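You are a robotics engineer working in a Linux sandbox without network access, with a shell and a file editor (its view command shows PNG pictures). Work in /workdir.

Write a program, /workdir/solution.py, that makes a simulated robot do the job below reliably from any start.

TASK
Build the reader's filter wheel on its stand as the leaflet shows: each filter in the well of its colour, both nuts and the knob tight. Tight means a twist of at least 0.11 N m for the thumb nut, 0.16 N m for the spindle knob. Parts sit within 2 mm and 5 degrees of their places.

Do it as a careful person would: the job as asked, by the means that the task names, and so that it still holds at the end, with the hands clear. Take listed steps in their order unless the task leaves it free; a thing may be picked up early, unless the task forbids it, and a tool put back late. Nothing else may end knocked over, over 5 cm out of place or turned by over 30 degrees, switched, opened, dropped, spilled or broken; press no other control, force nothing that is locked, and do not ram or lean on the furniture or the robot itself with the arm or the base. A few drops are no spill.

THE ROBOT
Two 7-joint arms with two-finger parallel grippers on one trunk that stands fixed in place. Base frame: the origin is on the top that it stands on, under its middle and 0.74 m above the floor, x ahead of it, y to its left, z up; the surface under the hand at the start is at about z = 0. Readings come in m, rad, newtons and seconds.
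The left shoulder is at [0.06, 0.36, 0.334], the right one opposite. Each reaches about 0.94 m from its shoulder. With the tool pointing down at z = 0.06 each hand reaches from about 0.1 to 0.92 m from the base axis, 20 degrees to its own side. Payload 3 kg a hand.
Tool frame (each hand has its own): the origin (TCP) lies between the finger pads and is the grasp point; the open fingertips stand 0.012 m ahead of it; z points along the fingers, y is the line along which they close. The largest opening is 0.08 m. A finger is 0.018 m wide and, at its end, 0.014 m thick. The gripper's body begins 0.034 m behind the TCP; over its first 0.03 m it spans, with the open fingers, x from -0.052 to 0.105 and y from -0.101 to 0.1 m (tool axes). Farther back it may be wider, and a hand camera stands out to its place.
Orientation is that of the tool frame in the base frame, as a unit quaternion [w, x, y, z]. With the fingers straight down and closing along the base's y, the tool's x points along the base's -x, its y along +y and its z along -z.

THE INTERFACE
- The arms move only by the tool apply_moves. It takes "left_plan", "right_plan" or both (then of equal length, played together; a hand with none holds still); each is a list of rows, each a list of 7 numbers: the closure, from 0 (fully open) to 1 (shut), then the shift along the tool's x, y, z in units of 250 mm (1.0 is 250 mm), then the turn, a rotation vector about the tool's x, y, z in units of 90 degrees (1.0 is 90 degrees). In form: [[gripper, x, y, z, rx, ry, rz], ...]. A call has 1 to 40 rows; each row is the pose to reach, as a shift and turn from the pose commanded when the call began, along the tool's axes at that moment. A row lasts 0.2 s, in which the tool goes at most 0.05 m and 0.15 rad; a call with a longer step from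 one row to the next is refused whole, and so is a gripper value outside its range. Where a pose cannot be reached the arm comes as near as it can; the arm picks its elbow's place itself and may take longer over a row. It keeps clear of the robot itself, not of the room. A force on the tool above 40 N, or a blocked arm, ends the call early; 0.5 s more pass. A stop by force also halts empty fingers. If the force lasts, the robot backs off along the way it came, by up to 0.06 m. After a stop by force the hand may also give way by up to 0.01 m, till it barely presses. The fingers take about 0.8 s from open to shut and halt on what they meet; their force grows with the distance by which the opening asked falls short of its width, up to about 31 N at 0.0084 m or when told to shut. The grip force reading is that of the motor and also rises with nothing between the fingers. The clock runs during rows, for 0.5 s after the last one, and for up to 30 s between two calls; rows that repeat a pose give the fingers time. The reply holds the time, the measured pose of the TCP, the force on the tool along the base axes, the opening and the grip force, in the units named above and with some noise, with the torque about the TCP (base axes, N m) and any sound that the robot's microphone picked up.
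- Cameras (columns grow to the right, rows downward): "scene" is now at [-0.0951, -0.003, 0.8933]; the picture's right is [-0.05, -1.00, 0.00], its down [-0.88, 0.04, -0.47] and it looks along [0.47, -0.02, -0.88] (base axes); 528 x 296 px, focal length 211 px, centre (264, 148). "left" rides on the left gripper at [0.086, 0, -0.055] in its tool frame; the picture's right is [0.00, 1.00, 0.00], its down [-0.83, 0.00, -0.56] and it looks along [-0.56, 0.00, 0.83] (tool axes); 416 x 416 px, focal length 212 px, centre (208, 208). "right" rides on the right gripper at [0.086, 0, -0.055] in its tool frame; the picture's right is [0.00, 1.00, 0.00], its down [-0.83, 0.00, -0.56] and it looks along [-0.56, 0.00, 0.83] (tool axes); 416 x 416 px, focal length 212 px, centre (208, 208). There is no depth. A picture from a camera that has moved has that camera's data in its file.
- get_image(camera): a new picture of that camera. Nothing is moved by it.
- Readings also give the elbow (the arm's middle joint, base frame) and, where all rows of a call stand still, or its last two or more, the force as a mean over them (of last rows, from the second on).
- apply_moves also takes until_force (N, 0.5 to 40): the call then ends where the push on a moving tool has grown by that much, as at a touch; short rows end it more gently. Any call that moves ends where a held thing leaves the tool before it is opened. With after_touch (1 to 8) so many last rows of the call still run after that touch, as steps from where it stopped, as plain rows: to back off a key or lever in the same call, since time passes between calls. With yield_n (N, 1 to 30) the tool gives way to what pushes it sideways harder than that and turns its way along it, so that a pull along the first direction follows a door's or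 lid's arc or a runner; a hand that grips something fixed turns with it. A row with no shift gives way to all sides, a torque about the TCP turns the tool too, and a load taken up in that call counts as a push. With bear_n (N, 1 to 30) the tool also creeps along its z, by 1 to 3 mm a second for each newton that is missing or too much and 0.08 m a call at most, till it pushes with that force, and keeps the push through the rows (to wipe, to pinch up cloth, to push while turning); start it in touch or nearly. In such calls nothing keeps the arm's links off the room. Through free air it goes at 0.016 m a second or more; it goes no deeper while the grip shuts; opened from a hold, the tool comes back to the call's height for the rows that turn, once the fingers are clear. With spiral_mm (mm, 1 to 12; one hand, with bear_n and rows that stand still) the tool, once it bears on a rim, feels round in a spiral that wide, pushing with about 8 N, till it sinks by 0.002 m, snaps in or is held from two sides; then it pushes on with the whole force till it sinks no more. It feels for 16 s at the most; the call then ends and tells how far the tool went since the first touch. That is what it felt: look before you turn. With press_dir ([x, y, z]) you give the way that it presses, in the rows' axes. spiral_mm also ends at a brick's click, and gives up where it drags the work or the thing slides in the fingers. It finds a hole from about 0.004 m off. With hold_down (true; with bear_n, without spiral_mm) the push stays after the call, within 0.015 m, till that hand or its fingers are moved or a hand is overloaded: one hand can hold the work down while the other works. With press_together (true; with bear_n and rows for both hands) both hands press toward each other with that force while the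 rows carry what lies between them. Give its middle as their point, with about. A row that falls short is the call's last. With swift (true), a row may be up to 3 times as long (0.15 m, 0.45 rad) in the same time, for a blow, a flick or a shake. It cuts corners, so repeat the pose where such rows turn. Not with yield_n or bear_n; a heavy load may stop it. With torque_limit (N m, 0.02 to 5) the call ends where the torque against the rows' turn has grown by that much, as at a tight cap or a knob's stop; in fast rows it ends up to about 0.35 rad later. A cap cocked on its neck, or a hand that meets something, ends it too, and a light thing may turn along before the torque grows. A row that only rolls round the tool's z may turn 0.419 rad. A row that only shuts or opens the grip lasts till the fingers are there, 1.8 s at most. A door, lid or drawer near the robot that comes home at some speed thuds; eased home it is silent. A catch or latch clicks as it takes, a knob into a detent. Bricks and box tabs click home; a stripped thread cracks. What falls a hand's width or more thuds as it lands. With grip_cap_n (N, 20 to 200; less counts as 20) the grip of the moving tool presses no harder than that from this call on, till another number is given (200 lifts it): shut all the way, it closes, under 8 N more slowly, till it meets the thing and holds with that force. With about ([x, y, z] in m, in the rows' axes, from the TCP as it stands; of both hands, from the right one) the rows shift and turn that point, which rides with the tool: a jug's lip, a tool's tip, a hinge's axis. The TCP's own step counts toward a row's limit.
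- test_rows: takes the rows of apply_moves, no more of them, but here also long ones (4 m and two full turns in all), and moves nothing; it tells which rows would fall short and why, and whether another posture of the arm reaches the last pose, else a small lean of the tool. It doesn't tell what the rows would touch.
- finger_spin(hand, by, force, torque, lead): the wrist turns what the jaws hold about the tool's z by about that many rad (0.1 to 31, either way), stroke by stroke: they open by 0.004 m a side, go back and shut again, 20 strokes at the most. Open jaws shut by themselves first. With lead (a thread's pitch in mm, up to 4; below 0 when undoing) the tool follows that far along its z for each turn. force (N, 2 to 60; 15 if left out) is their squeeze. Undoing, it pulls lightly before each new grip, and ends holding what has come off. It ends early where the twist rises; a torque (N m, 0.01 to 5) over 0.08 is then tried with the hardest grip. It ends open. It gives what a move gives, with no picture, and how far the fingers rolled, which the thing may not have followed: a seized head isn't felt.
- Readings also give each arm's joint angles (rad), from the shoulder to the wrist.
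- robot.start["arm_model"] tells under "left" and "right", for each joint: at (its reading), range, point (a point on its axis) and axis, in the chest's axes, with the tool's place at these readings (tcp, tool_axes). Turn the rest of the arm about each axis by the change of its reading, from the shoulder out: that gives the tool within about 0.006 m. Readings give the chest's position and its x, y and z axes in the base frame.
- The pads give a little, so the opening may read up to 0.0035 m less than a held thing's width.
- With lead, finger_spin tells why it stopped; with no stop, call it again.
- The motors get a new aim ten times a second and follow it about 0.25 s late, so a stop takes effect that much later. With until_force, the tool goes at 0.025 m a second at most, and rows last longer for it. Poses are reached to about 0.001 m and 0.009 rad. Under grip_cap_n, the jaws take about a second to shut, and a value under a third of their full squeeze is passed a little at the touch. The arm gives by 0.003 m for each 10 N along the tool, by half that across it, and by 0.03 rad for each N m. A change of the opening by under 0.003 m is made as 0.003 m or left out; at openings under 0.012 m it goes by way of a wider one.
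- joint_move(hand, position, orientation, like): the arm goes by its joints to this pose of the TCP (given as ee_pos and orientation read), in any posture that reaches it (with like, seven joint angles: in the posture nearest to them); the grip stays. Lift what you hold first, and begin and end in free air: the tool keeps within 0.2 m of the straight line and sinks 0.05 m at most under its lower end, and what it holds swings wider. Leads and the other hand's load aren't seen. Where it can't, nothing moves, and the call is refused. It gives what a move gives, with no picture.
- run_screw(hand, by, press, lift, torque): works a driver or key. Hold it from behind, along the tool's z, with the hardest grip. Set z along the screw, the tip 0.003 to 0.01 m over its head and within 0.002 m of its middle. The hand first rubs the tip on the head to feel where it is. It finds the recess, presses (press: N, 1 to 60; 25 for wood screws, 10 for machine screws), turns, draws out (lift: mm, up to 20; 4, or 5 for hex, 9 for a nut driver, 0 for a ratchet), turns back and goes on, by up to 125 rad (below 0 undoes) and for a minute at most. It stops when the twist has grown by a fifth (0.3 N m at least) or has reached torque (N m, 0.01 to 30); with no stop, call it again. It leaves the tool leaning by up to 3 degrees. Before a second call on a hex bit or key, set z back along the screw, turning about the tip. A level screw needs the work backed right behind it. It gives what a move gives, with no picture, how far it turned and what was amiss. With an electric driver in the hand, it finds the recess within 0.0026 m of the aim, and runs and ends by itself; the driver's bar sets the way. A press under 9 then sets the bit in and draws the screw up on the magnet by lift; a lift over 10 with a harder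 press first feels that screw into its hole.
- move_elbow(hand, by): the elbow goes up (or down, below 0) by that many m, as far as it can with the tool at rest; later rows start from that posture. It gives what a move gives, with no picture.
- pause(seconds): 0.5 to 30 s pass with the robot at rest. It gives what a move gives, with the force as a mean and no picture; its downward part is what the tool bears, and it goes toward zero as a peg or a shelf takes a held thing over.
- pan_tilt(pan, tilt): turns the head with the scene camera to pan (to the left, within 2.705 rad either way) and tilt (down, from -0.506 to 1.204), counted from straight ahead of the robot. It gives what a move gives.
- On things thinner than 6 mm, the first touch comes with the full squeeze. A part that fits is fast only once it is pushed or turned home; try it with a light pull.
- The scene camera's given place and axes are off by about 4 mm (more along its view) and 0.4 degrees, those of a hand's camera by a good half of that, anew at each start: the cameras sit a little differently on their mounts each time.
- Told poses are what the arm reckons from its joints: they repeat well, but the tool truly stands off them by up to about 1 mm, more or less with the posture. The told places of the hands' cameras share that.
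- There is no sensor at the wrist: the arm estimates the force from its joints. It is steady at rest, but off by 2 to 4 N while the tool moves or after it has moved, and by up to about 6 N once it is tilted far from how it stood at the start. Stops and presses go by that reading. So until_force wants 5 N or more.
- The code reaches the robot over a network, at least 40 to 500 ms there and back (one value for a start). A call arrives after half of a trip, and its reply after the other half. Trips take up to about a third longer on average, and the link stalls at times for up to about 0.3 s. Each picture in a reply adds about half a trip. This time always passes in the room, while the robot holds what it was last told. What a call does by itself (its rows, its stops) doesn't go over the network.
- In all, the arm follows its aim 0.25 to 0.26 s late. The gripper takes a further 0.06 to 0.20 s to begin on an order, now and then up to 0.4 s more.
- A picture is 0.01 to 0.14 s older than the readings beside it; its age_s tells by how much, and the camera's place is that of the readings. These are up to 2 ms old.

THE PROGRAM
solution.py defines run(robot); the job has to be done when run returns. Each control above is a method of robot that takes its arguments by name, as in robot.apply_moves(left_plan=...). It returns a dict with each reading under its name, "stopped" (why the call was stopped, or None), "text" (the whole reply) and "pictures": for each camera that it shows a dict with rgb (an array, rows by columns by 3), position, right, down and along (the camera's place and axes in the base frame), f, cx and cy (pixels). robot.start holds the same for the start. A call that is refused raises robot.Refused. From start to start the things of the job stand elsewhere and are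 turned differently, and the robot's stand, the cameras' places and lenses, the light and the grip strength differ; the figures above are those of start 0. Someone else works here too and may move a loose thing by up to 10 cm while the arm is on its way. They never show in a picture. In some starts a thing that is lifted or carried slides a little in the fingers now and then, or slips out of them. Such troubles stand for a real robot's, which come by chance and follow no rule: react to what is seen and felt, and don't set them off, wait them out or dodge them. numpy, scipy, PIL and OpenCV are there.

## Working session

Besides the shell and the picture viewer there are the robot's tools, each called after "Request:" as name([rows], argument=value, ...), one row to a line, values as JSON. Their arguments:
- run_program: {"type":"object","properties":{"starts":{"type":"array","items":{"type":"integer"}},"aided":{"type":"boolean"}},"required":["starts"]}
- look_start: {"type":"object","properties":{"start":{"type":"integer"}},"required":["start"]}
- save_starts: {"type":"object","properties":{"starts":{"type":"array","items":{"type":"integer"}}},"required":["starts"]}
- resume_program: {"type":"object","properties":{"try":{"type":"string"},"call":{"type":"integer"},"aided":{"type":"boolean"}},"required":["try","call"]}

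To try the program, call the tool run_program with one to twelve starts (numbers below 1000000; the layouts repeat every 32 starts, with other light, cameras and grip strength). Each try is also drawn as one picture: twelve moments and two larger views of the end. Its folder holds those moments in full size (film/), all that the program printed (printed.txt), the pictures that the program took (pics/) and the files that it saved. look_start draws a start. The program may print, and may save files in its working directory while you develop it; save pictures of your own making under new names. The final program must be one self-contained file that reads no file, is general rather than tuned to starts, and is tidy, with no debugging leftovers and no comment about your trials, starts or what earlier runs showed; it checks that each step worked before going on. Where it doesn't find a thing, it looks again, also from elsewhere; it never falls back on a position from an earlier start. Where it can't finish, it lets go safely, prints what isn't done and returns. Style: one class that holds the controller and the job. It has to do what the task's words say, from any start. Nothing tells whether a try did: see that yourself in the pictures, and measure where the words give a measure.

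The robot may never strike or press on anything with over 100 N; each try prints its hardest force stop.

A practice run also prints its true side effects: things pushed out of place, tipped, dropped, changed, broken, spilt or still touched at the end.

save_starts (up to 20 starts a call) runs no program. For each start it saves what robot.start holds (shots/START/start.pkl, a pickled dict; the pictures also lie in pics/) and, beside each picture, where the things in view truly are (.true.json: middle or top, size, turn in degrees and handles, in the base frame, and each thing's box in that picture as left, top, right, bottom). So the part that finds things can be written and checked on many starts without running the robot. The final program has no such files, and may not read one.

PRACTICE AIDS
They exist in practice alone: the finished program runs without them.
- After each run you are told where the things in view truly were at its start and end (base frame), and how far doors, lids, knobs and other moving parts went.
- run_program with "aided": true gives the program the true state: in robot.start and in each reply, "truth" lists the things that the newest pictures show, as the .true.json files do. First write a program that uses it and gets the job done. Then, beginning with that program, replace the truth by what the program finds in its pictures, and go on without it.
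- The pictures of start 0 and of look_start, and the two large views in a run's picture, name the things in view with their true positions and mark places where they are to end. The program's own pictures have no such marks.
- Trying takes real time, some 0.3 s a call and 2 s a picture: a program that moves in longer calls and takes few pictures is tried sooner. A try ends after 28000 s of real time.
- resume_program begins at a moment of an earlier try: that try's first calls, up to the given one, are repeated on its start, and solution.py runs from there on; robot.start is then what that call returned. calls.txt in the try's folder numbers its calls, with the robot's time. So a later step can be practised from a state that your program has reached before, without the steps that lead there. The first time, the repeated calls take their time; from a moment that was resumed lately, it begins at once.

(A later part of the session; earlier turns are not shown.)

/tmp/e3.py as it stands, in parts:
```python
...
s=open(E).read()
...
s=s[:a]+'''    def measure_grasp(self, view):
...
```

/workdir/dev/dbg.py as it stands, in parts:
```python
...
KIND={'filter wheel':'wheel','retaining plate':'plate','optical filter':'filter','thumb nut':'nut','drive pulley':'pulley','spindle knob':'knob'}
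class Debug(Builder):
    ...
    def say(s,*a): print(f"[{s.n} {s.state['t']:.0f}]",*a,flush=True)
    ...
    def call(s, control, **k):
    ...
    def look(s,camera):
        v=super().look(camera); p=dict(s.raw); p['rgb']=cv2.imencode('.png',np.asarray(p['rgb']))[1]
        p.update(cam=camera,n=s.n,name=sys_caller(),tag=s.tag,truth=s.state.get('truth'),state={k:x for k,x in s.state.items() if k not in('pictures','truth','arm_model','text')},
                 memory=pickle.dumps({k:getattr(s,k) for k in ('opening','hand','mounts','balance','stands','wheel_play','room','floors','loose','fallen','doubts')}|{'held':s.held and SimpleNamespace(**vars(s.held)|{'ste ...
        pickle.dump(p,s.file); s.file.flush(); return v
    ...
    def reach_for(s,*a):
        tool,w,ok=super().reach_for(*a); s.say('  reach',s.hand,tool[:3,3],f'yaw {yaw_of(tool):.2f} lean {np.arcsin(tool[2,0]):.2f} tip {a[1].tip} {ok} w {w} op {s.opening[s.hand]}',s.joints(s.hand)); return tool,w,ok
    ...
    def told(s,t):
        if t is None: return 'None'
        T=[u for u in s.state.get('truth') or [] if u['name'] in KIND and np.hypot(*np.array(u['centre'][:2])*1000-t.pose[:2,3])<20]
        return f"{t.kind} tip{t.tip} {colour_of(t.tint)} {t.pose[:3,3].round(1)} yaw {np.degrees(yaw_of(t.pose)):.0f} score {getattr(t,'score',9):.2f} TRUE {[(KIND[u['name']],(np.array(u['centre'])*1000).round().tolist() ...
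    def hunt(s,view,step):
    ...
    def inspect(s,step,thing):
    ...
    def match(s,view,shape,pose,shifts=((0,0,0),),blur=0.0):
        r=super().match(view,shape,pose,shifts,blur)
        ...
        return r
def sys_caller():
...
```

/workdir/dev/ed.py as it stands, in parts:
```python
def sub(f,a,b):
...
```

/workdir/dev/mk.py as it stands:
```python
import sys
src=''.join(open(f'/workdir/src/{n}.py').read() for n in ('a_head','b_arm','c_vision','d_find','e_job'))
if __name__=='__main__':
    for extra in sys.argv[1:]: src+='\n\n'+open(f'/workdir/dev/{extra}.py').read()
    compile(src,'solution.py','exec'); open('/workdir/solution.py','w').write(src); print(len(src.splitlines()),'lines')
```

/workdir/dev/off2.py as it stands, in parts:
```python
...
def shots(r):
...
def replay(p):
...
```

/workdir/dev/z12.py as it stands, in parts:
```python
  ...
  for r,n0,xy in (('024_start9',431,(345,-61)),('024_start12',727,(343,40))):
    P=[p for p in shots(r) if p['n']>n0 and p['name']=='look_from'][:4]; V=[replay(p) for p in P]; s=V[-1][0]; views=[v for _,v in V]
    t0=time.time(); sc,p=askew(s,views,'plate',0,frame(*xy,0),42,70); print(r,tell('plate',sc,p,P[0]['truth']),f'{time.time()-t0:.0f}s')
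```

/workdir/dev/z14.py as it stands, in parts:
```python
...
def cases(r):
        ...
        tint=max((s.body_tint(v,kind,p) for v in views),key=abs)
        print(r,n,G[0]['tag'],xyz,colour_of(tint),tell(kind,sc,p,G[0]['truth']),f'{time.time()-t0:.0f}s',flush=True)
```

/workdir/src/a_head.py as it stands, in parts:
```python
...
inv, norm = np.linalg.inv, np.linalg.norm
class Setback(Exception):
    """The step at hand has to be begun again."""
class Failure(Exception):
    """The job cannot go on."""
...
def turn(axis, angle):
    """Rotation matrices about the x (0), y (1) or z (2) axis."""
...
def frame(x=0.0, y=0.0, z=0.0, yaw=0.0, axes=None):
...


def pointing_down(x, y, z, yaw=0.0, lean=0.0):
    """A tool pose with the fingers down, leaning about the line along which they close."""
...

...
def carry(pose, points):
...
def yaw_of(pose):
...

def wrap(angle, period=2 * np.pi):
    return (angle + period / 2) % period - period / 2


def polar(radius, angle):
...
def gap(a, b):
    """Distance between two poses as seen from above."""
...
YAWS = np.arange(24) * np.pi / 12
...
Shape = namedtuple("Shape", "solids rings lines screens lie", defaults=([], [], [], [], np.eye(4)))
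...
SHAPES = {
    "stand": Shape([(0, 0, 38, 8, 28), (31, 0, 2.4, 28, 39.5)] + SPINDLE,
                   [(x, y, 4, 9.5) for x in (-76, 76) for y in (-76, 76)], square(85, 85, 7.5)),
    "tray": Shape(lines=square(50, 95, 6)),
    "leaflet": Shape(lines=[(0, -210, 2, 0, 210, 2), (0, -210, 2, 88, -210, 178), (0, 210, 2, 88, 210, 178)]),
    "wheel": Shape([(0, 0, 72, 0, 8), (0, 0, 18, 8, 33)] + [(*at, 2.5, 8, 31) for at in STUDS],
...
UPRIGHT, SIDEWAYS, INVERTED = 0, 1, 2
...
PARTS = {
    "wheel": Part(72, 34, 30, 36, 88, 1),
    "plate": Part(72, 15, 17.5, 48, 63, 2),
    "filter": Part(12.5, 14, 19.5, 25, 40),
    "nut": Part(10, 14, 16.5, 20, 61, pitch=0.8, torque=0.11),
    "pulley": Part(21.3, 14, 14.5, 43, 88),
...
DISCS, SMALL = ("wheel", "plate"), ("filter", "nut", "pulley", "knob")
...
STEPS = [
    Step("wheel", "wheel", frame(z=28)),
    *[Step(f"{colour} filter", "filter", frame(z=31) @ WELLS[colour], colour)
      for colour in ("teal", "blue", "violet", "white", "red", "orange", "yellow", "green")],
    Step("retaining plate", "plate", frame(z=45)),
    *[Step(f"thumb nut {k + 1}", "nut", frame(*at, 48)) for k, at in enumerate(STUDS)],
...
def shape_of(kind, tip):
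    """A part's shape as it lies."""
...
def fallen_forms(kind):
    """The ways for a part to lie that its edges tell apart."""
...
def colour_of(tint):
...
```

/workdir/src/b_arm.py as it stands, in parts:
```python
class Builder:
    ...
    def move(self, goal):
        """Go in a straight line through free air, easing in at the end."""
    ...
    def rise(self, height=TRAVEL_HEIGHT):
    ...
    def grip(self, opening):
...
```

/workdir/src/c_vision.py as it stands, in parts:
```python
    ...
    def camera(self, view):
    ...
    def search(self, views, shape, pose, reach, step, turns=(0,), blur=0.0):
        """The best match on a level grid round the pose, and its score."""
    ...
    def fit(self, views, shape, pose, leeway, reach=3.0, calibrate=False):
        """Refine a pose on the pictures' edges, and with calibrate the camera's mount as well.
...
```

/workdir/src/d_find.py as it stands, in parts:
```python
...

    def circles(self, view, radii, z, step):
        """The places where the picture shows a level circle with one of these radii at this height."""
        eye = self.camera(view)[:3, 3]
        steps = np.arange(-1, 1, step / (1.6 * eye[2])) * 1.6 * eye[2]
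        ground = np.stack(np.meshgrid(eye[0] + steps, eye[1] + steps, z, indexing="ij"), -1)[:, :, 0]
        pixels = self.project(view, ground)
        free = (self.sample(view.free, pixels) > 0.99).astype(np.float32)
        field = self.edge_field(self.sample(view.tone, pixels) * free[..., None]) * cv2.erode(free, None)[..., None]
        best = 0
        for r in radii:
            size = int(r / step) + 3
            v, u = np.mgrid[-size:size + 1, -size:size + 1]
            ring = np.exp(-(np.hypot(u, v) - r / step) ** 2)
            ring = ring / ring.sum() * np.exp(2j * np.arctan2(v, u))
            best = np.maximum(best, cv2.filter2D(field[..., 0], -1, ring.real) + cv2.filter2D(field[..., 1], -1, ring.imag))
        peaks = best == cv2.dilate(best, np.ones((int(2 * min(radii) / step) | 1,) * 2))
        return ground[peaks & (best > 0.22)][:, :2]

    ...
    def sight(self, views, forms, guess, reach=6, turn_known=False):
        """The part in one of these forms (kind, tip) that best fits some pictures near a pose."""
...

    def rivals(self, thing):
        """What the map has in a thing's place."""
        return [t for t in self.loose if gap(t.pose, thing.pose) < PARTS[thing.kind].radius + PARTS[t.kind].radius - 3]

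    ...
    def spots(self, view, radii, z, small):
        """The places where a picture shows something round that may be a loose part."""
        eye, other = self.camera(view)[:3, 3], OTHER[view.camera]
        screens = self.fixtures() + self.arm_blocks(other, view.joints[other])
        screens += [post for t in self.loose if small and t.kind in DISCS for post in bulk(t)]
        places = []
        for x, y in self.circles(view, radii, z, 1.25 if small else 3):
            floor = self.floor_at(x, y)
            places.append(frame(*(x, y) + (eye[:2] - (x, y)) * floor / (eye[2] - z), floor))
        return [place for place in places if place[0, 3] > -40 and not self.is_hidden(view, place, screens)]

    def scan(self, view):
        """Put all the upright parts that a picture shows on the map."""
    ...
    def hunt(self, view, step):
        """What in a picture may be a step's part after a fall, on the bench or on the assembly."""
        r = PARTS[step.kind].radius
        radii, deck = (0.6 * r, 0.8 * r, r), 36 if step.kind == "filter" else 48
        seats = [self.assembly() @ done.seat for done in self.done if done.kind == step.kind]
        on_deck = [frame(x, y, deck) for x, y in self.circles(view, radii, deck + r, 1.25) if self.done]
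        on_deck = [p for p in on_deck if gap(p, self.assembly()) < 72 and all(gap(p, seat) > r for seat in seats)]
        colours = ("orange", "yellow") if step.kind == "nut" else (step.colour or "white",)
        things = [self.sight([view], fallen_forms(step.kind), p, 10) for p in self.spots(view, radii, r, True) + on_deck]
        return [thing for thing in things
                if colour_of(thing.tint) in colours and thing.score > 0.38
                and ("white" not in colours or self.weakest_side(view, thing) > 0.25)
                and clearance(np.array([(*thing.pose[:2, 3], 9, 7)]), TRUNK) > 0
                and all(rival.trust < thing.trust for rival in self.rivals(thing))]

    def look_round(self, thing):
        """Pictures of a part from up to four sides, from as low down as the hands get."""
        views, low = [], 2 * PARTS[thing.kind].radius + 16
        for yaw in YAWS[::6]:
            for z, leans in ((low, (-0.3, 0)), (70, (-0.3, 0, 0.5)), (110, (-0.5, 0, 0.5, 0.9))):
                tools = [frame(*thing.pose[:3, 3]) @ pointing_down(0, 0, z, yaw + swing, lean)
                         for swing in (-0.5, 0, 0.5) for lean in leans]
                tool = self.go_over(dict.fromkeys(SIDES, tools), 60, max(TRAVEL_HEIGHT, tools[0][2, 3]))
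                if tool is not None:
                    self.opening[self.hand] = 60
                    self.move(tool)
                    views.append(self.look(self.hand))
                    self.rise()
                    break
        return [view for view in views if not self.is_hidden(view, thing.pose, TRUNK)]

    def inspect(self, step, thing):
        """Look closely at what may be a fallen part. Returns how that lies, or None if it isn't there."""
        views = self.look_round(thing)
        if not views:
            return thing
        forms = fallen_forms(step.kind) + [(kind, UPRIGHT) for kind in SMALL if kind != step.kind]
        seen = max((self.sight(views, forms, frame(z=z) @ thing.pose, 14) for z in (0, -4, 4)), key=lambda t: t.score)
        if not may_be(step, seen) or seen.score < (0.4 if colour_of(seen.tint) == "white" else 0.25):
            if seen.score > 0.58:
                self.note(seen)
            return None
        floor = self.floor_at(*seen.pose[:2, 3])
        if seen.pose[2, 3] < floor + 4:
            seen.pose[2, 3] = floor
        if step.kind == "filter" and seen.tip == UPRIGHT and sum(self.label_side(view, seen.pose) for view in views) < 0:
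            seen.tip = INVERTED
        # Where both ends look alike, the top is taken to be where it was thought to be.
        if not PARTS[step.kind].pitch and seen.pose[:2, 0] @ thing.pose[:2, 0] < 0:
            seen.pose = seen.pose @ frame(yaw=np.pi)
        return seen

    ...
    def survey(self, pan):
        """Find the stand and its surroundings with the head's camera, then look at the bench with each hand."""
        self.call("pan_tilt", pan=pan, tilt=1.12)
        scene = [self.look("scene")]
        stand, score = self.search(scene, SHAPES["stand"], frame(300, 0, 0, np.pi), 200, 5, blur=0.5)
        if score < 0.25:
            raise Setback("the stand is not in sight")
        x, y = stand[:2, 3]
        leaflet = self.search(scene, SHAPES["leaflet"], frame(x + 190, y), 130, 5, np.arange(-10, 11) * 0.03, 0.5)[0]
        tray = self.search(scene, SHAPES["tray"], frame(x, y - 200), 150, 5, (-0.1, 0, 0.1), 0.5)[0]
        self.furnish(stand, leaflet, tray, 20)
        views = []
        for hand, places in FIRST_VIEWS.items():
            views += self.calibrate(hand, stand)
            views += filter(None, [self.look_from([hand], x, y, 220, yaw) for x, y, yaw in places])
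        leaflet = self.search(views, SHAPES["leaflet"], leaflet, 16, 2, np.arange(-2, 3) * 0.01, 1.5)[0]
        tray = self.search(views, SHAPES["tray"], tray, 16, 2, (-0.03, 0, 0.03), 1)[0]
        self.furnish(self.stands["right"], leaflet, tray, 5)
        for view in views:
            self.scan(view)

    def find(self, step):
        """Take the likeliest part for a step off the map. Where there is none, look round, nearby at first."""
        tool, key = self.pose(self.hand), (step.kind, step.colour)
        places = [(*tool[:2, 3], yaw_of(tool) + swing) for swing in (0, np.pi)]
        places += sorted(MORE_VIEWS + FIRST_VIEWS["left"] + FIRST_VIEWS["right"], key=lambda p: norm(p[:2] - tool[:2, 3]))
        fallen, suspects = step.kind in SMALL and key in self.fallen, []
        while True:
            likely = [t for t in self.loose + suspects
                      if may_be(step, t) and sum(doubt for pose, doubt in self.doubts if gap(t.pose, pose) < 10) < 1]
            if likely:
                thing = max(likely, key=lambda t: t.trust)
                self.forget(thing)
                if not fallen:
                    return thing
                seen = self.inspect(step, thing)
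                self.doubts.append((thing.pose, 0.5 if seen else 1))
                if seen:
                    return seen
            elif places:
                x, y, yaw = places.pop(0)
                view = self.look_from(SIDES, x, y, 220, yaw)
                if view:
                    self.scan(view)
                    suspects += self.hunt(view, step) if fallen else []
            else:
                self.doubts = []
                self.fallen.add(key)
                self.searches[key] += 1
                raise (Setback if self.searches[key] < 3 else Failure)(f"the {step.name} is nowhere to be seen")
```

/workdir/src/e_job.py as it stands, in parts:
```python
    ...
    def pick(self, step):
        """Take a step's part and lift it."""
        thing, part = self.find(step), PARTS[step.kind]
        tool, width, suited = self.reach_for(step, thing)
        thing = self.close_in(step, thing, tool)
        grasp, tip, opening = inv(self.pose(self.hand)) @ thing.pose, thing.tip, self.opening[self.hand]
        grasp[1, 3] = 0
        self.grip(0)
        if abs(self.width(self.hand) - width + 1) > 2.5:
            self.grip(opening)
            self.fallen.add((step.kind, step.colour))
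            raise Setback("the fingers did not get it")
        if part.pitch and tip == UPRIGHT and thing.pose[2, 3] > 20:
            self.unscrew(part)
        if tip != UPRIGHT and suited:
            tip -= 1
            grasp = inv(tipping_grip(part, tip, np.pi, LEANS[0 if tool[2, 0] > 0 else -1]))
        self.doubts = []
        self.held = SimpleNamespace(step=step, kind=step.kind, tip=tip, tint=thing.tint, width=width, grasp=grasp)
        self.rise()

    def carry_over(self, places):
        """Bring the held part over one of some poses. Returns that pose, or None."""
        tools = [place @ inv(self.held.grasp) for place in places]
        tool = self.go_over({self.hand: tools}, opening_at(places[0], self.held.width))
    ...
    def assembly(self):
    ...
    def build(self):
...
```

```bash
cd /workdir; cp -r src /tmp/src_024; cat dev/ed.py; cat > /tmp/e1.py <<'EOF'
exec(open('dev/ed.py').read())
sub(D,'''    def rivals(self, thing):''','''    def sight_askew(self, views, kind, guess):
        """The best fit near a pose for a part that may be propped up at a slant."""
        part, small = PARTS[kind], kind in SMALL
        shape = shape_of(kind, SIDEWAYS) if small else Shape(SHAPES[kind].solids[:2])
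        shape = shape._replace(lie=frame(z=-part.top / 2))
        tilts = YAWS[1:12 if part.pitch else 7] if small else (0.05, 0.2, 0.35, 0.5)
        poses = [frame(*carry(guess, (0, 0, part.top / 2)), axes=turn(2, yaw) @ turn(1, tilt))
                 for tilt in tilts for yaw in YAWS[::2]]
        shifts = np.mgrid[-7:8, -7:8, -3:8:1.5].reshape(3, -1).T * (3 if small else 6)
        scores = np.array([sum(self.match(view, shape, pose, shifts, 2.0) for view in views) for pose in poses])
        things = []
        for k in scores.max(1).argsort()[-5:]:
            pose = self.fit(views, shape, frame(*shifts[scores[k].argmax()]) @ poses[k], (5, 5, 5, 0.15, 0.15, 0), 5)
            tip, slant = divmod(np.arccos(min(pose[2, 2], 1)) + np.pi / 4, np.pi / 2) - np.array([0, np.pi / 4])
            axes = turn(2, np.arctan2(pose[1, 2], pose[0, 2])) @ turn(1, 0 if small and abs(slant) < 0.12 else slant)
            place = frame(*pose[:3, 3], axes=axes) @ frame(z=-(part.radius if tip == SIDEWAYS else part.top / 2))
            things.append(self.sight(views, [(kind, int(tip) if small else UPRIGHT)], place, 2))
        return max(things, key=lambda thing: thing.score)

    def rivals(self, thing):''')
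sub(D,'''        r = PARTS[step.kind].radius
        radii, deck = (0.6 * r, 0.8 * r, r), 36 if step.kind == "filter" else 48
        seats = [self.assembly() @ done.seat for done in self.done if done.kind == step.kind]
        on_deck = [frame(x, y, deck) for x, y in self.circles(view, radii, deck + r, 1.25) if self.done]
        on_deck = [p for p in on_deck if gap(p, self.assembly()) < 72 and all(gap(p, seat) > r for seat in seats)]
        colours = ("orange", "yellow") if step.kind == "nut" else (step.colour or "white",)
        things = [self.sight([view], fallen_forms(step.kind), p, 10) for p in self.spots(view, radii, r, True) + on_deck]
''','''        r, small, deck = PARTS[step.kind].radius, step.kind in SMALL, 36 if step.kind == "filter" else 48
        radii, middle = ((0.6 * r, 0.8 * r, r), r) if small else ((r,), 8)
        seats = [self.assembly() @ done.seat for done in self.done if done.kind == step.kind]
        on_deck = [frame(x, y, deck) for x, y in self.circles(view, radii, deck + middle, small)]
        places = [p for p in on_deck if gap(p, self.assembly()) < 72 and all(gap(p, seat) > r for seat in seats)]
        places += self.spots(view, radii, middle, small)
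        if not small:
            return [thing for thing in (self.sight_askew([view], step.kind, p) for p in places) if thing.score > 0.4]
        colours = ("orange", "yellow") if step.kind == "nut" else (step.colour or "white",)
        things = [self.sight([view], fallen_forms(step.kind), place, 10) for place in places]
''')
sub(D,'self.circles(view, radii, z, 1.25 if small else 3)','self.circles(view, radii, z, small)')
sub(C,'''    def circles(self, view, radii, z, step):
        """The places where the picture shows a level circle with one of these radii at this height."""
        eye = self.camera(view)[:3, 3]
''','''    def circles(self, view, radii, z, small):
        """The places where the picture shows a level circle with one of these radii at this height."""
        eye, step = self.camera(view)[:3, 3], 1.25 if small else 3
''')
EOF
python3 /tmp/e1.py
cat > dev/z15.py <<'EOF'
__name__='x'
exec(open('dev/z14.py').read())
def tell(t,T):
    c=carry(t.pose@shape_of(t.kind,t.tip).lie,(0,0,PARTS[t.kind].top/2)); return f"{t.kind} {colour_of(t.tint)} {t.score:.2f} c {c.round()} tip {t.tip} slant {np.degrees(np.arccos(min(1,t.pose[2,2]))):.0f} TRUE {[((np.array(u['centre'])*1000).round().tolist(),u['tilt']) for u in T if KIND.get(u['name'])==t.kind and norm(np.array(u['centre'])*1000-c)<20]}"
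if len(sys.argv)>1 and sys.argv[0].endswith('z15.py'):
  for r in sys.argv[1:]:
    for n,kind,xyz,out,G in cases(r):
        m=re.search(r'score ([\d.]+)',out)
        if m and float(m[1])>.55: continue
        V=[replay(p) for p in G]; s=V[-1][0]; views=[v for _,v in V]; t0=time.time()
        t=s.sight_askew(views,kind,frame(*xyz))
        print(r[4:],n,G[0]['tag'],m and m[1],tell(t,G[0]['truth']),f'{time.time()-t0:.0f}s',flush=True)
EOF
(python3 dev/z15.py 024_start0 024_start9 > /tmp/a.txt &  python3 dev/z15.py 024_start12 024_start10 > /tmp/b.txt; wait); cut -c1-170 /tmp/a.txt /tmp/b.txt
```

```text
def sub(f,a,b):
    s=open(f).read(); assert s.count(a)==1,(f,a,s.count(a)); open(f,'w').write(s.replace(a,b))
A,B,C,D,E=[f'src/{n}.py' for n in ('a_head','b_arm','c_vision','d_find','e_job')]
start0 131 blue filter None filter blue 0.73 c [308. 129.   7.] tip 0 slant 0 TRUE [([308.0, 129.0, 7.0], 0)] 4s
start0 154 blue filter None filter blue 0.55 c [349.  -7.  35.] tip 0 slant 33 TRUE [] 3s
start0 254 white filter None filter green 0.44 c [380. -76.  34.] tip 0 slant 32 TRUE [] 4s
start0 275 white filter None filter red 0.52 c [284. -74.  34.] tip 0 slant 30 TRUE [] 3s
start0 386 orange filter 0.42 filter orange 0.69 c [ 289. -175.   11.] tip 0 slant 19 TRUE [([287.0, -175.0, 11.0], 21)] 3s
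start0 543 thumb nut 1 0.43 nut yellow 0.30 c [421. 103.   8.] tip 0 slant 29 TRUE [([421.0, 101.0, 10.0], 90)] 6s
start0 577 thumb nut 1 0.46 nut yellow 0.46 c [421. 120.  10.] tip 1 slant 0 TRUE [([419.0, 120.0, 10.0], 90)] 6s
start0 613 thumb nut 1 0.55 nut yellow 0.59 c [360. 151.   8.] tip 0 slant 0 TRUE [([359.0, 152.0, 7.0], 0)] 6s
start0 675 thumb nut 2 None nut yellow 0.42 c [ 330. -118.   56.] tip 0 slant 10 TRUE [([329.0, -118.0, 55.0], 0)] 6s
start0 697 thumb nut 2 0.36 nut yellow 0.37 c [ 326. -151.   10.] tip 1 slant 0 TRUE [([324.0, -151.0, 10.0], 90)] 6s
start0 839 drive pulley None pulley white 0.75 c [344. -96.  63.] tip 0 slant 22 TRUE [([345.0, -96.0, 63.0], 157)] 3s
start0 859 drive pulley None pulley white 0.21 c [ 330. -148.   34.] tip 1 slant 30 TRUE [] 3s
start0 884 drive pulley None pulley white 0.31 c [332. -52.  55.] tip 0 slant 12 TRUE [] 3s
start0 910 drive pulley None pulley white 0.74 c [347. -95.  63.] tip 0 slant 21 TRUE [([345.0, -96.0, 63.0], 157)] 3s
start0 933 drive pulley None pulley white 0.24 c [397. -22.  19.] tip 1 slant 43 TRUE [] 4s
start0 954 drive pulley None pulley white 0.24 c [414. -54.  30.] tip 1 slant 17 TRUE [] 3s
start0 981 drive pulley None pulley white 0.19 c [ 274. -120.   19.] tip 1 slant 44 TRUE [] 3s
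start0 1007 drive pulley None pulley white 0.26 c [281. -82.  55.] tip 1 slant 43 TRUE [] 4s
start0 1051 drive pulley None pulley white 0.22 c [283. -89.  50.] tip 1 slant 42 TRUE [] 4s
start0 1089 drive pulley None pulley white 0.67 c [345. -95.  63.] tip 0 slant 21 TRUE [([345.0, -96.0, 63.0], 157)] 3s
start0 1111 drive pulley None pulley white 0.25 c [335. -54.  60.] tip 0 slant 13 TRUE [] 3s
start0 1147 drive pulley None pulley white 0.21 c [410. -91.  22.] tip 1 slant 43 TRUE [] 4s
start0 1173 drive pulley None pulley white 0.18 c [187.  52.  25.] tip 1 slant 44 TRUE [] 5s
start0 1195 drive pulley None pulley white 0.18 c [259. -89.  12.] tip 1 slant 35 TRUE [] 5s
start0 1221 drive pulley None pulley white 0.16 c [ 404. -178.   29.] tip 0 slant 44 TRUE [] 5s
start0 1254 drive pulley None pulley white 0.16 c [ 327. -354.    5.] tip 0 slant 37 TRUE [] 4s
start12 107 blue filter None filter blue 0.63 c [370.  81.  49.] tip 0 slant 34 TRUE [([370.0, 82.0, 48.0], 34)] 6s
start12 127 blue filter None filter blue 0.38 c [351.  94.  34.] tip 0 slant 29 TRUE [] 3s
start12 157 blue filter None filter blue 0.62 c [370.  81.  49.] tip 0 slant 33 TRUE [([370.0, 82.0, 48.0], 34)] 3s
start12 180 blue filter None filter blue 0.49 c [370.  83.  48.] tip 0 slant 30 TRUE [([370.0, 82.0, 48.0], 34)] 3s
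start12 202 blue filter None filter blue 0.36 c [350.  95.  34.] tip 0 slant 29 TRUE [] 3s
start12 235 blue filter None filter blue 0.40 c [350.  95.  34.] tip 0 slant 29 TRUE [] 3s
start12 264 blue filter None filter blue 0.28 c [385.  87.  18.] tip 0 slant 36 TRUE [] 4s
start12 331 blue filter 0.37 filter blue 0.35 c [351.  94.  35.] tip 0 slant 26 TRUE [] 4s
start12 568 green filter 0.43 filter green 0.45 c [447.  26.   7.] tip 0 slant 0 TRUE [([447.0, 26.0, 7.0], 180)] 4s
start12 602 green filter 0.50 filter green 0.47 c [451. -90.   6.] tip 0 slant 0 TRUE [([451.0, -90.0, 7.0], 180)] 4s
start12 639 green filter 0.55 filter green 0.55 c [ 418. -151.   13.] tip 1 slant 0 TRUE [([418.0, -149.0, 13.0], 90)] 4s
start10 206 white filter None filter orange 0.48 c [308.  -3.  33.] tip 0 slant 28 TRUE [] 3s
start10 228 white filter None filter green 0.49 c [378.  25.  35.] tip 0 slant 32 TRUE [] 3s
start10 254 white filter None filter white 0.37 c [278.  66.  34.] tip 1 slant 34 TRUE [] 4s
start10 276 white filter None filter blue 0.37 c [365. 108.  19.] tip 0 slant 43 TRUE [] 3s
start10 297 white filter None filter violet 0.37 c [297. 109.  19.] tip 0 slant 44 TRUE [] 3s
start10 317 white filter None filter violet 0.55 c [311.  94.  38.] tip 0 slant 0 TRUE [([311.0, 93.0, 38.0], 0)] 3s
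start10 340 white filter None filter yellow 0.51 c [352.  -2.  34.] tip 0 slant 32 TRUE [] 3s
start10 362 white filter None filter white 0.42 c [272.  79.  15.] tip 0 slant 44 TRUE [] 5s
start10 383 white filter None filter red 0.45 c [276.  27.  28.] tip 0 slant 12 TRUE [] 3s
start10 404 white filter None filter red 0.55 c [282.  26.  37.] tip 0 slant 27 TRUE [] 3s
start10 427 white filter None filter orange 0.50 c [309.  -3.  35.] tip 0 slant 32 TRUE [] 3s
start10 448 white filter None filter red 0.58 c [282.  26.  34.] tip 0 slant 28 TRUE [] 3s
start10 469 white filter None filter white 0.44 c [278.  67.  34.] tip 1 slant 32 TRUE [] 3s
start10 492 white filter None filter yellow 0.49 c [351.  -5.  33.] tip 1 slant 33 TRUE [] 4s
start10 514 white filter None filter red 0.57 c [282.  26.  34.] tip 0 slant 31 TRUE [] 4s
start10 535 white filter None filter white 0.29 c [303. -18.  14.] tip 1 slant 39 TRUE [] 3s
start10 558 white filter None filter white 0.21 c [ 266. -133.    8.] tip 0 slant 43 TRUE [] 3sTraceback (most recent call last):
  File "/tmp/e1.py", line 41, in <module>
    sub(C,'''    def circles(self, view, radii, z, step):
    ~~~^^^^^^^^^^^^^^^^^^^^^^^^^^^^^^^^^^^^^^^^^^^^^^^^^^
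            """The places where the picture shows a level circle with one of these radii at this height."""
            ^^^^^^^^^^^^^^^^^^^^^^^^^^^^^^^^^^^^^^^^^^^^^^^^^^^^^^^^^^^^^^^^^^^^^^^^^^^^^^^^^^^^^^^^^^^^^^^
    ...<3 lines>...
            eye, step = self.camera(view)[:3, 3], 1.25 if small else 3
            ^^^^^^^^^^^^^^^^^^^^^^^^^^^^^^^^^^^^^^^^^^^^^^^^^^^^^^^^^^
    ''')
    ^^^^
  File "<string>", line 2, in sub
AssertionError: ('src/c_vision.py', '    def circles(self, view, radii, z, step):\n        """The places where the picture shows a level circle with one of these radii at this height."""\n        eye = self.camera(view)[:3, 3]\n', 0)
```

```bash
cd /workdir; cat > /tmp/e2.py <<'EOF'
exec(open('dev/ed.py').read())
sub(D,'''    def circles(self, view, radii, z, step):
        """The places where the picture shows a level circle with one of these radii at this height."""
        eye = self.camera(view)[:3, 3]
''','''    def circles(self, view, radii, z, small):
        """The places where the picture shows a level circle with one of these radii at this height."""
        eye, step = self.camera(view)[:3, 3], 1.25 if small else 3
''')
sub(D,'''        shifts = np.mgrid[-7:8, -7:8, -3:8:1.5].reshape(3, -1).T * (3 if small else 6)
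''','''        grid = np.mgrid[-7:8, -7:8, :8].reshape(3, -1).T
        shifts = 3 * grid if small else grid * (6, 6, 9) - (0, 0, 27)
''')
EOF
python3 /tmp/e2.py; grep -n "def circles" src/*
cat > dev/z16.py <<'EOF'
__name__='x'
exec(open('dev/z15.py').read())
for r,n0 in (('024_start9',431),('024_start12',727)):
    P=[p for p in shots(r) if p['n']>n0 and p['name']=='look_from'][:7]
    for p in P:
        s,v=replay(p); t0=time.time(); L=s.hunt(v,STEPS[9]); print(r,p['n'],v.tool[:2,3].round(),f'{time.time()-t0:.0f}s',*['\n    '+tell(t,p['truth']) for t in L],flush=True)
    V=[replay(p) for p in P[:4]]; s=V[-1][0]; t=s.sight_askew([v for _,v in V],'plate',frame(*s.assembly()[:2,3],48)); print('ALL',tell(t,P[0]['truth']))
EOF
python3 dev/z16.py > /tmp/c.txt 2>&1 & python3 dev/z15.py 024_start12 024_start10 024_start0 > /tmp/b.txt; wait;  cut -c1-170 /tmp/c.txt; awk '{for(i=1;i<=NF;i++) if($i=="c" && $(i-1)>0.42) print}' /tmp/b.txt | cut -c1-150
```

```text
src/d_find.py:15:    def circles(self, view, radii, z, small):
024_start9 433 [346. -61.] 4s 
    plate white 0.57 c [320. -54.  66.] tip 0 slant 16 TRUE [([320.0, -55.0, 66.0], 16)]
024_start9 435 [345. -61.] 1s 
    plate white 0.60 c [321. -54.  66.] tip 0 slant 15 TRUE [([320.0, -55.0, 66.0], 16)]
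024_start9 437 [380. -20.] 1s 
    plate white 0.43 c [323. -56.  62.] tip 0 slant 9 TRUE [([320.0, -55.0, 66.0], 16)]
024_start9 440 [259. -30.] 3s 
    plate white 0.65 c [320. -54.  66.] tip 0 slant 13 TRUE [([320.0, -55.0, 66.0], 16)] 
    plate white 0.81 c [ -7. 163.  39.] tip 0 slant 34 TRUE []
024_start9 443 [420.   1.] 2s 
    plate white 0.67 c [320. -55.  65.] tip 0 slant 16 TRUE [([320.0, -55.0, 66.0], 16)]
024_start9 446 [420.   0.] 2s 
    plate white 0.60 c [320. -54.  65.] tip 0 slant 16 TRUE [([320.0, -55.0, 66.0], 16)]
024_start9 448 [220.  -0.] 3s 
    plate white 0.70 c [320. -54.  66.] tip 0 slant 16 TRUE [([320.0, -55.0, 66.0], 16)]
ALL plate white 0.61 c [320. -54.  67.] tip 0 slant 16 TRUE [([320.0, -55.0, 66.0], 16)]
024_start12 729 [343.  41.] 2s 
    plate white 0.50 c [342.  48.  65.] tip 0 slant 17 TRUE [([342.0, 47.0, 66.0], 17)]
024_start12 731 [343.  40.] 6s 
    plate white 0.51 c [343.  48.  65.] tip 0 slant 17 TRUE [([342.0, 47.0, 66.0], 17)]
024_start12 733 [380. -20.] 6s 
    plate white 0.50 c [343.  48.  64.] tip 0 slant 17 TRUE [([342.0, 47.0, 66.0], 17)]
024_start12 735 [420.  -0.] 2s 
    plate white 0.51 c [342.  48.  65.] tip 0 slant 17 TRUE [([342.0, 47.0, 66.0], 17)]
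024_start12 738 [420.   0.] 2s 
    plate white 0.65 c [342.  47.  66.] tip 0 slant 18 TRUE [([342.0, 47.0, 66.0], 17)]
024_start12 741 [260. -30.] 2s 
    plate white 0.63 c [342.  49.  65.] tip 0 slant 17 TRUE [([342.0, 47.0, 66.0], 17)]
024_start12 743 [220.   0.] 3s
ALL plate white 0.50 c [343.  48.  66.] tip 0 slant 18 TRUE [([342.0, 47.0, 66.0], 17)]
start12 107 blue filter None filter blue 0.64 c [370.  81.  49.] tip 0 slant 36 TRUE [([370.0, 82.0, 48.0], 34)] 4s
start12 127 blue filter None filter blue 0.47 c [370.  81.  49.] tip 0 slant 34 TRUE [([370.0, 82.0, 48.0], 34)] 4s
start12 157 blue filter None filter blue 0.62 c [370.  81.  49.] tip 0 slant 33 TRUE [([370.0, 82.0, 48.0], 34)] 4s
start12 180 blue filter None filter blue 0.52 c [371.  82.  48.] tip 0 slant 36 TRUE [([370.0, 82.0, 48.0], 34)] 4s
start12 568 green filter 0.43 filter green 0.45 c [447.  26.   7.] tip 0 slant 0 TRUE [([447.0, 26.0, 7.0], 180)] 4s
start12 602 green filter 0.50 filter green 0.47 c [451. -90.   6.] tip 0 slant 0 TRUE [([451.0, -90.0, 7.0], 180)] 5s
start12 639 green filter 0.55 filter green 0.55 c [ 418. -151.   13.] tip 1 slant 0 TRUE [([418.0, -149.0, 13.0], 90)] 5s
start10 317 white filter None filter violet 0.47 c [308.  92.  43.] tip 0 slant 37 TRUE [([311.0, 93.0, 38.0], 0)] 4s
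start10 404 white filter None filter red 0.57 c [282.  26.  35.] tip 0 slant 34 TRUE [] 3s
start10 448 white filter None filter red 0.48 c [279.  22.  43.] tip 0 slant 45 TRUE [] 4s
start0 131 blue filter None filter blue 0.73 c [308. 129.   7.] tip 0 slant 0 TRUE [([308.0, 129.0, 7.0], 0)] 3s
start0 386 orange filter 0.42 filter orange 0.69 c [ 289. -175.   11.] tip 0 slant 19 TRUE [([287.0, -175.0, 11.0], 21)] 3s
start0 543 thumb nut 1 0.43 nut yellow 0.47 c [420. 101.  10.] tip 1 slant 0 TRUE [([421.0, 101.0, 10.0], 90)] 6s
start0 577 thumb nut 1 0.46 nut yellow 0.46 c [421. 120.  10.] tip 1 slant 0 TRUE [([419.0, 120.0, 10.0], 90)] 6s
start0 613 thumb nut 1 0.55 nut yellow 0.59 c [360. 151.   8.] tip 0 slant 0 TRUE [([359.0, 152.0, 7.0], 0)] 5s
start0 839 drive pulley None pulley white 0.75 c [344. -96.  63.] tip 0 slant 22 TRUE [([345.0, -96.0, 63.0], 157)] 3s
start0 910 drive pulley None pulley white 0.74 c [347. -95.  63.] tip 0 slant 21 TRUE [([345.0, -96.0, 63.0], 157)] 3s
start0 1089 drive pulley None pulley white 0.67 c [345. -95.  63.] tip 0 slant 21 TRUE [([345.0, -96.0, 63.0], 157)] 3s
```

```bash
cd /workdir; cat > /tmp/e3.py <<'EOF'
exec(open('dev/ed.py').read())
sub(A,'''def wrap(angle, period''','''def is_level(pose):
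    return pose[2, 2] > 0.9999


def wrap(angle, period''')
sub(D,'''            tip, slant = divmod(np.arccos(min(pose[2, 2], 1)) + np.pi / 4, np.pi / 2) - np.array([0, np.pi / 4])
            axes = turn(2, np.arctan2(pose[1, 2], pose[0, 2])) @ turn(1, 0 if small and abs(slant) < 0.12 else slant)
            place = frame(*pose[:3, 3], axes=axes) @ frame(z=-(part.radius if tip == SIDEWAYS else part.top / 2))
            things.append(self.sight(views, [(kind, int(tip) if small else UPRIGHT)], place, 2))
''','''            tilt = np.arccos(np.clip(pose[2, 2], -1, 1))
            tip = round(tilt / (np.pi / 2)) if small else UPRIGHT
            slant = tilt - tip * np.pi / 2
            slant *= abs(slant) > (0.12 if small else 0.025)
            middle = frame(*pose[:3, 3], axes=turn(2, np.arctan2(pose[1, 2], pose[0, 2])) @ turn(1, slant))
            place = middle @ frame(z=-(part.radius if tip == SIDEWAYS else part.top / 2))
            things.append(self.sight(views, [(kind, tip)], place, 2))
''')
sub(D,'''        forms = fallen_forms(step.kind) + [(kind, UPRIGHT) for kind in SMALL if kind != step.kind]
        seen = max((self.sight(views, forms, frame(z=z) @ thing.pose, 14) for z in (0, -4, 4)), key=lambda t: t.score)
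''','''        seen = self.sight_askew(views, step.kind, thing.pose)
        if step.kind in SMALL:
            forms = fallen_forms(step.kind) + [(kind, UPRIGHT) for kind in SMALL if kind != step.kind]
            guess = frame(*thing.pose[:3, 3], yaw_of(thing.pose))
            level = max((self.sight(views, forms, frame(z=z) @ guess, 14) for z in (0, -4, 4)), key=lambda t: t.score)
            seen = seen if seen.score > max(level.score + 0.1, 0.45) else level
''')
sub(D,"        if seen.pose[2, 3] < floor + 4:","        if is_level(seen.pose) and seen.pose[2, 3] < floor + 4:")
sub(D,"        if not PARTS[step.kind].pitch and seen.pose[:2, 0] @ thing.pose[:2, 0] < 0:","        if seen.tip == SIDEWAYS and not PARTS[step.kind].pitch and seen.pose[:2, 0] @ thing.pose[:2, 0] < 0:")
sub(D,"for z, leans in ((low, (-0.3, 0)), (70, (-0.3, 0, 0.5)), (110, (-0.5, 0, 0.5, 0.9))):\n                tools = [frame(*thing.pose[:3, 3]) @ pointing_down(0, 0, z, yaw + swing, lean)",
"for z, leans in ((low, (-0.3, 0)), (70, (-0.3, 0, 0.5)), (110, (-0.5, 0, 0.5, 0.9))):\n                tools = [frame(*thing.pose[:3, 3]) @ pointing_down(0, 0, max(z, low), yaw + swing, lean)")
sub(D,"fallen, suspects = step.kind in SMALL and key in self.fallen, []","fallen, suspects = key in self.fallen, []")
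sub(E,'''        if part.pitch and tip == UPRIGHT and thing.pose[2, 3] > 20:
''','''        seats = [self.assembly() @ other.seat for other in STEPS if other.kind == step.kind]
        if part.pitch and tip == UPRIGHT and any(gap(thing.pose, seat) < 3 for seat in seats):
''')
sub(E,"LEANS[0 if tool[2, 0] > 0 else -1]","LEANS[0 if grasp[0, 2] > 0 else -1]")
sub(E,'''width=width, grasp=grasp)
        self.rise()
''','''width=width, grasp=grasp)
        if not is_level(thing.pose):
            self.move(frame(z=55) @ self.pose(self.hand))
            raise Setback("it lay askew and has to be laid flat first")
        self.rise()
''')
sub(E,'''            self.scan(view)
            raise Setback("it is not in its place")''','''            self.scan(view)
            self.fallen.add((step.kind, step.colour))
            raise Setback("it is not in its place")''')
EOF
python3 /tmp/e3.py
cat > dev/p17.py <<'EOF'
STEPS[:]=[STEPS[k] for k in (0,1,3,5,7,9,10,12,13)]
class Chaos(Debug):
    CAP=2100
    def survey(s,pan):
        super().survey(pan)
        s.rng=np.random.default_rng(int(abs(s.stands['left'][0,3])*1000))
        s.todo=[(0,20),(0,85),(5,25),(5,100),(7,30)]; s.once=True
        s.say('drops',s.todo)
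    def carry_over(s,places):
        r=super().carry_over(places)
        if r is not None and sys_caller()=='mount' and s.todo and len(s.done)==s.todo[0][0]:
            d=polar(s.todo.pop(0)[1],s.rng.uniform(1.4,4.9))
            s.move(frame(*d)@s.pose(s.hand)); held=s.held; s.held=None
            s.grip(held.width+10); s.call('pause',seconds=1); s.look(s.hand)
            s.say('DROPPED',held.step.name,s.pose(s.hand)[:3,3],[(KIND[u['name']],(np.array(u['centre'])*1000).round().tolist(),u['tilt']) for u in s.state['truth'] if KIND.get(u['name'])==held.kind])
            s.fallen.add((held.kind,held.step.colour)); s.opening[s.hand]=40
            raise Setback('dropped on purpose')
        return r
    def screw_home(s,part):
        r=super().screw_home(part)
        if s.once: s.once=False; s.say('PRETEND LOOSE'); return False
        return r
    def assemble(s,step):
        if s.attempt==0: s.t0=s.state['t']
        if s.state['t']>s.t0+750: raise Failure('too long')
        return super().assemble(step)
def run(robot):
    Chaos(robot).build()
EOF
python3 - <<'EOF'
import re
s=open('/workdir/dev/dbg.py').read()
s=s.replace("yaw {np.degrees(yaw_of(t.pose)):.0f} score {getattr","yaw {np.degrees(yaw_of(t.pose)):.0f} slant {np.degrees(np.arccos(min(1,t.pose[2,2]))):.0f} score {getattr")
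open('/workdir/dev/dbg.py','w').write(s)
EOF
cat > dev/z17.py <<'EOF'
__name__='x'
exec(open('dev/z15.py').read())
# offline: inspect + reach_for on askew cases
for r,n0,k in (('024_start9',431,9),('024_start12',727,9)):
    P=[p for p in shots(r) if p['n']>n0 and p['name']=='look_from'][:4]
    V=[replay(p) for p in P]; s=V[-1][0]; views=[v for _,v in V]
    sus=s.hunt(views[0],STEPS[k])[0]; s.look_round=lambda t:views
    t=s.inspect(STEPS[k],sus); print(tell(t,P[0]['truth']))
    print([ (x if not hasattr(x,'shape') else x.round(2)) for x in s.reach_for(STEPS[k],t)])
for r,ns in (('024_start0',{839:12,386:6,543:10}),('024_start12',{107:2})):
    for n,kind,xyz,out,G in cases(r):
        if n not in ns: continue
        V=[replay(p) for p in G]; s=V[-1][0]; views=[v for _,v in V]; s.look_round=lambda t:views
        t=s.inspect(STEPS[ns[n]],SimpleNamespace(kind=kind,pose=frame(*xyz))); print(tell(t,G[0]['truth']))
        print([ (x if not hasattr(x,'shape') else x.round(2)) for x in s.reach_for(STEPS[ns[n]],t)])
EOF
python3 dev/z17.py
```

```text
plate white 0.61 c [320. -54.  67.] tip 0 slant 16 TRUE [([320.0, -55.0, 66.0], 16)]
[array([[  0.98,  -0.16,   0.08, 320.18],
       [ -0.16,  -0.99,   0.03, -54.3 ],
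       [  0.07,  -0.04,  -1.  ,  77.93],
       [  0.  ,   0.  ,   0.  ,   1.  ]]), 48, False]
plate white 0.50 c [343.  48.  66.] tip 0 slant 17 TRUE [([342.0, 47.0, 66.0], 17)]
[array([[  1.  ,  -0.02,   0.05, 342.97],
       [ -0.02,  -1.  ,  -0.02,  48.13],
       [  0.05,   0.02,  -1.  ,  77.8 ],
       [  0.  ,   0.  ,   0.  ,   1.  ]]), 48, False]
filter orange 0.69 c [ 289. -175.   11.] tip 0 slant 19 TRUE [([287.0, -175.0, 11.0], 21)]
[array([[  -0.07,    1.  ,   -0.  ,  289.17],
       [   1.  ,    0.07,    0.02, -174.56],
       [   0.02,   -0.  ,   -1.  ,   21.84],
       [   0.  ,    0.  ,    0.  ,    1.  ]]), 25, False]
nut yellow 0.42 c [421. 101.  10.] tip 1 slant 0 TRUE [([421.0, 101.0, 10.0], 90)]
[array([[ -0.24,   0.97,   0.  , 420.64],
       [  0.97,   0.24,  -0.  , 100.65],
       [ -0.  ,  -0.  ,  -1.  ,  17.5 ],
       [  0.  ,   0.  ,   0.  ,   1.  ]]), 20, False]
pulley white 0.75 c [344. -96.  63.] tip 0 slant 22 TRUE [([345.0, -96.0, 63.0], 157)]
[array([[ -0.27,  -0.96,  -0.09, 345.53],
       [ -0.96,   0.27,   0.05, -94.8 ],
       [ -0.02,   0.1 ,  -0.99,  74.11],
       [  0.  ,   0.  ,   0.  ,   1.  ]]), 43, False]
filter blue 0.64 c [370.  81.  49.] tip 0 slant 36 TRUE [([370.0, 82.0, 48.0], 34)]Traceback (most recent call last):
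  File "/workdir/dev/z17.py", line 15, in <module>
    print([ (x if not hasattr(x,'shape') else x.round(2)) for x in s.reach_for(STEPS[ns[n]],t)])
                                                                   ~~~~~~~~~~~^^^^^^^^^^^^^^^^
  File "<string>", line 1068, in reach_for
  File "<string>", line 498, in go_over
  File "<string>", line 575, in park
  File "<string>", line 421, in rise
  File "<string>", line 406, in move
  File "<string>", line 400, in play
  File "<string>", line 378, in call
AttributeError: 'Fake' object has no attribute 'apply_moves'
```

```bash
cd /workdir; python3 dev/mk.py dbg p17
```

```text
1458 lines
```

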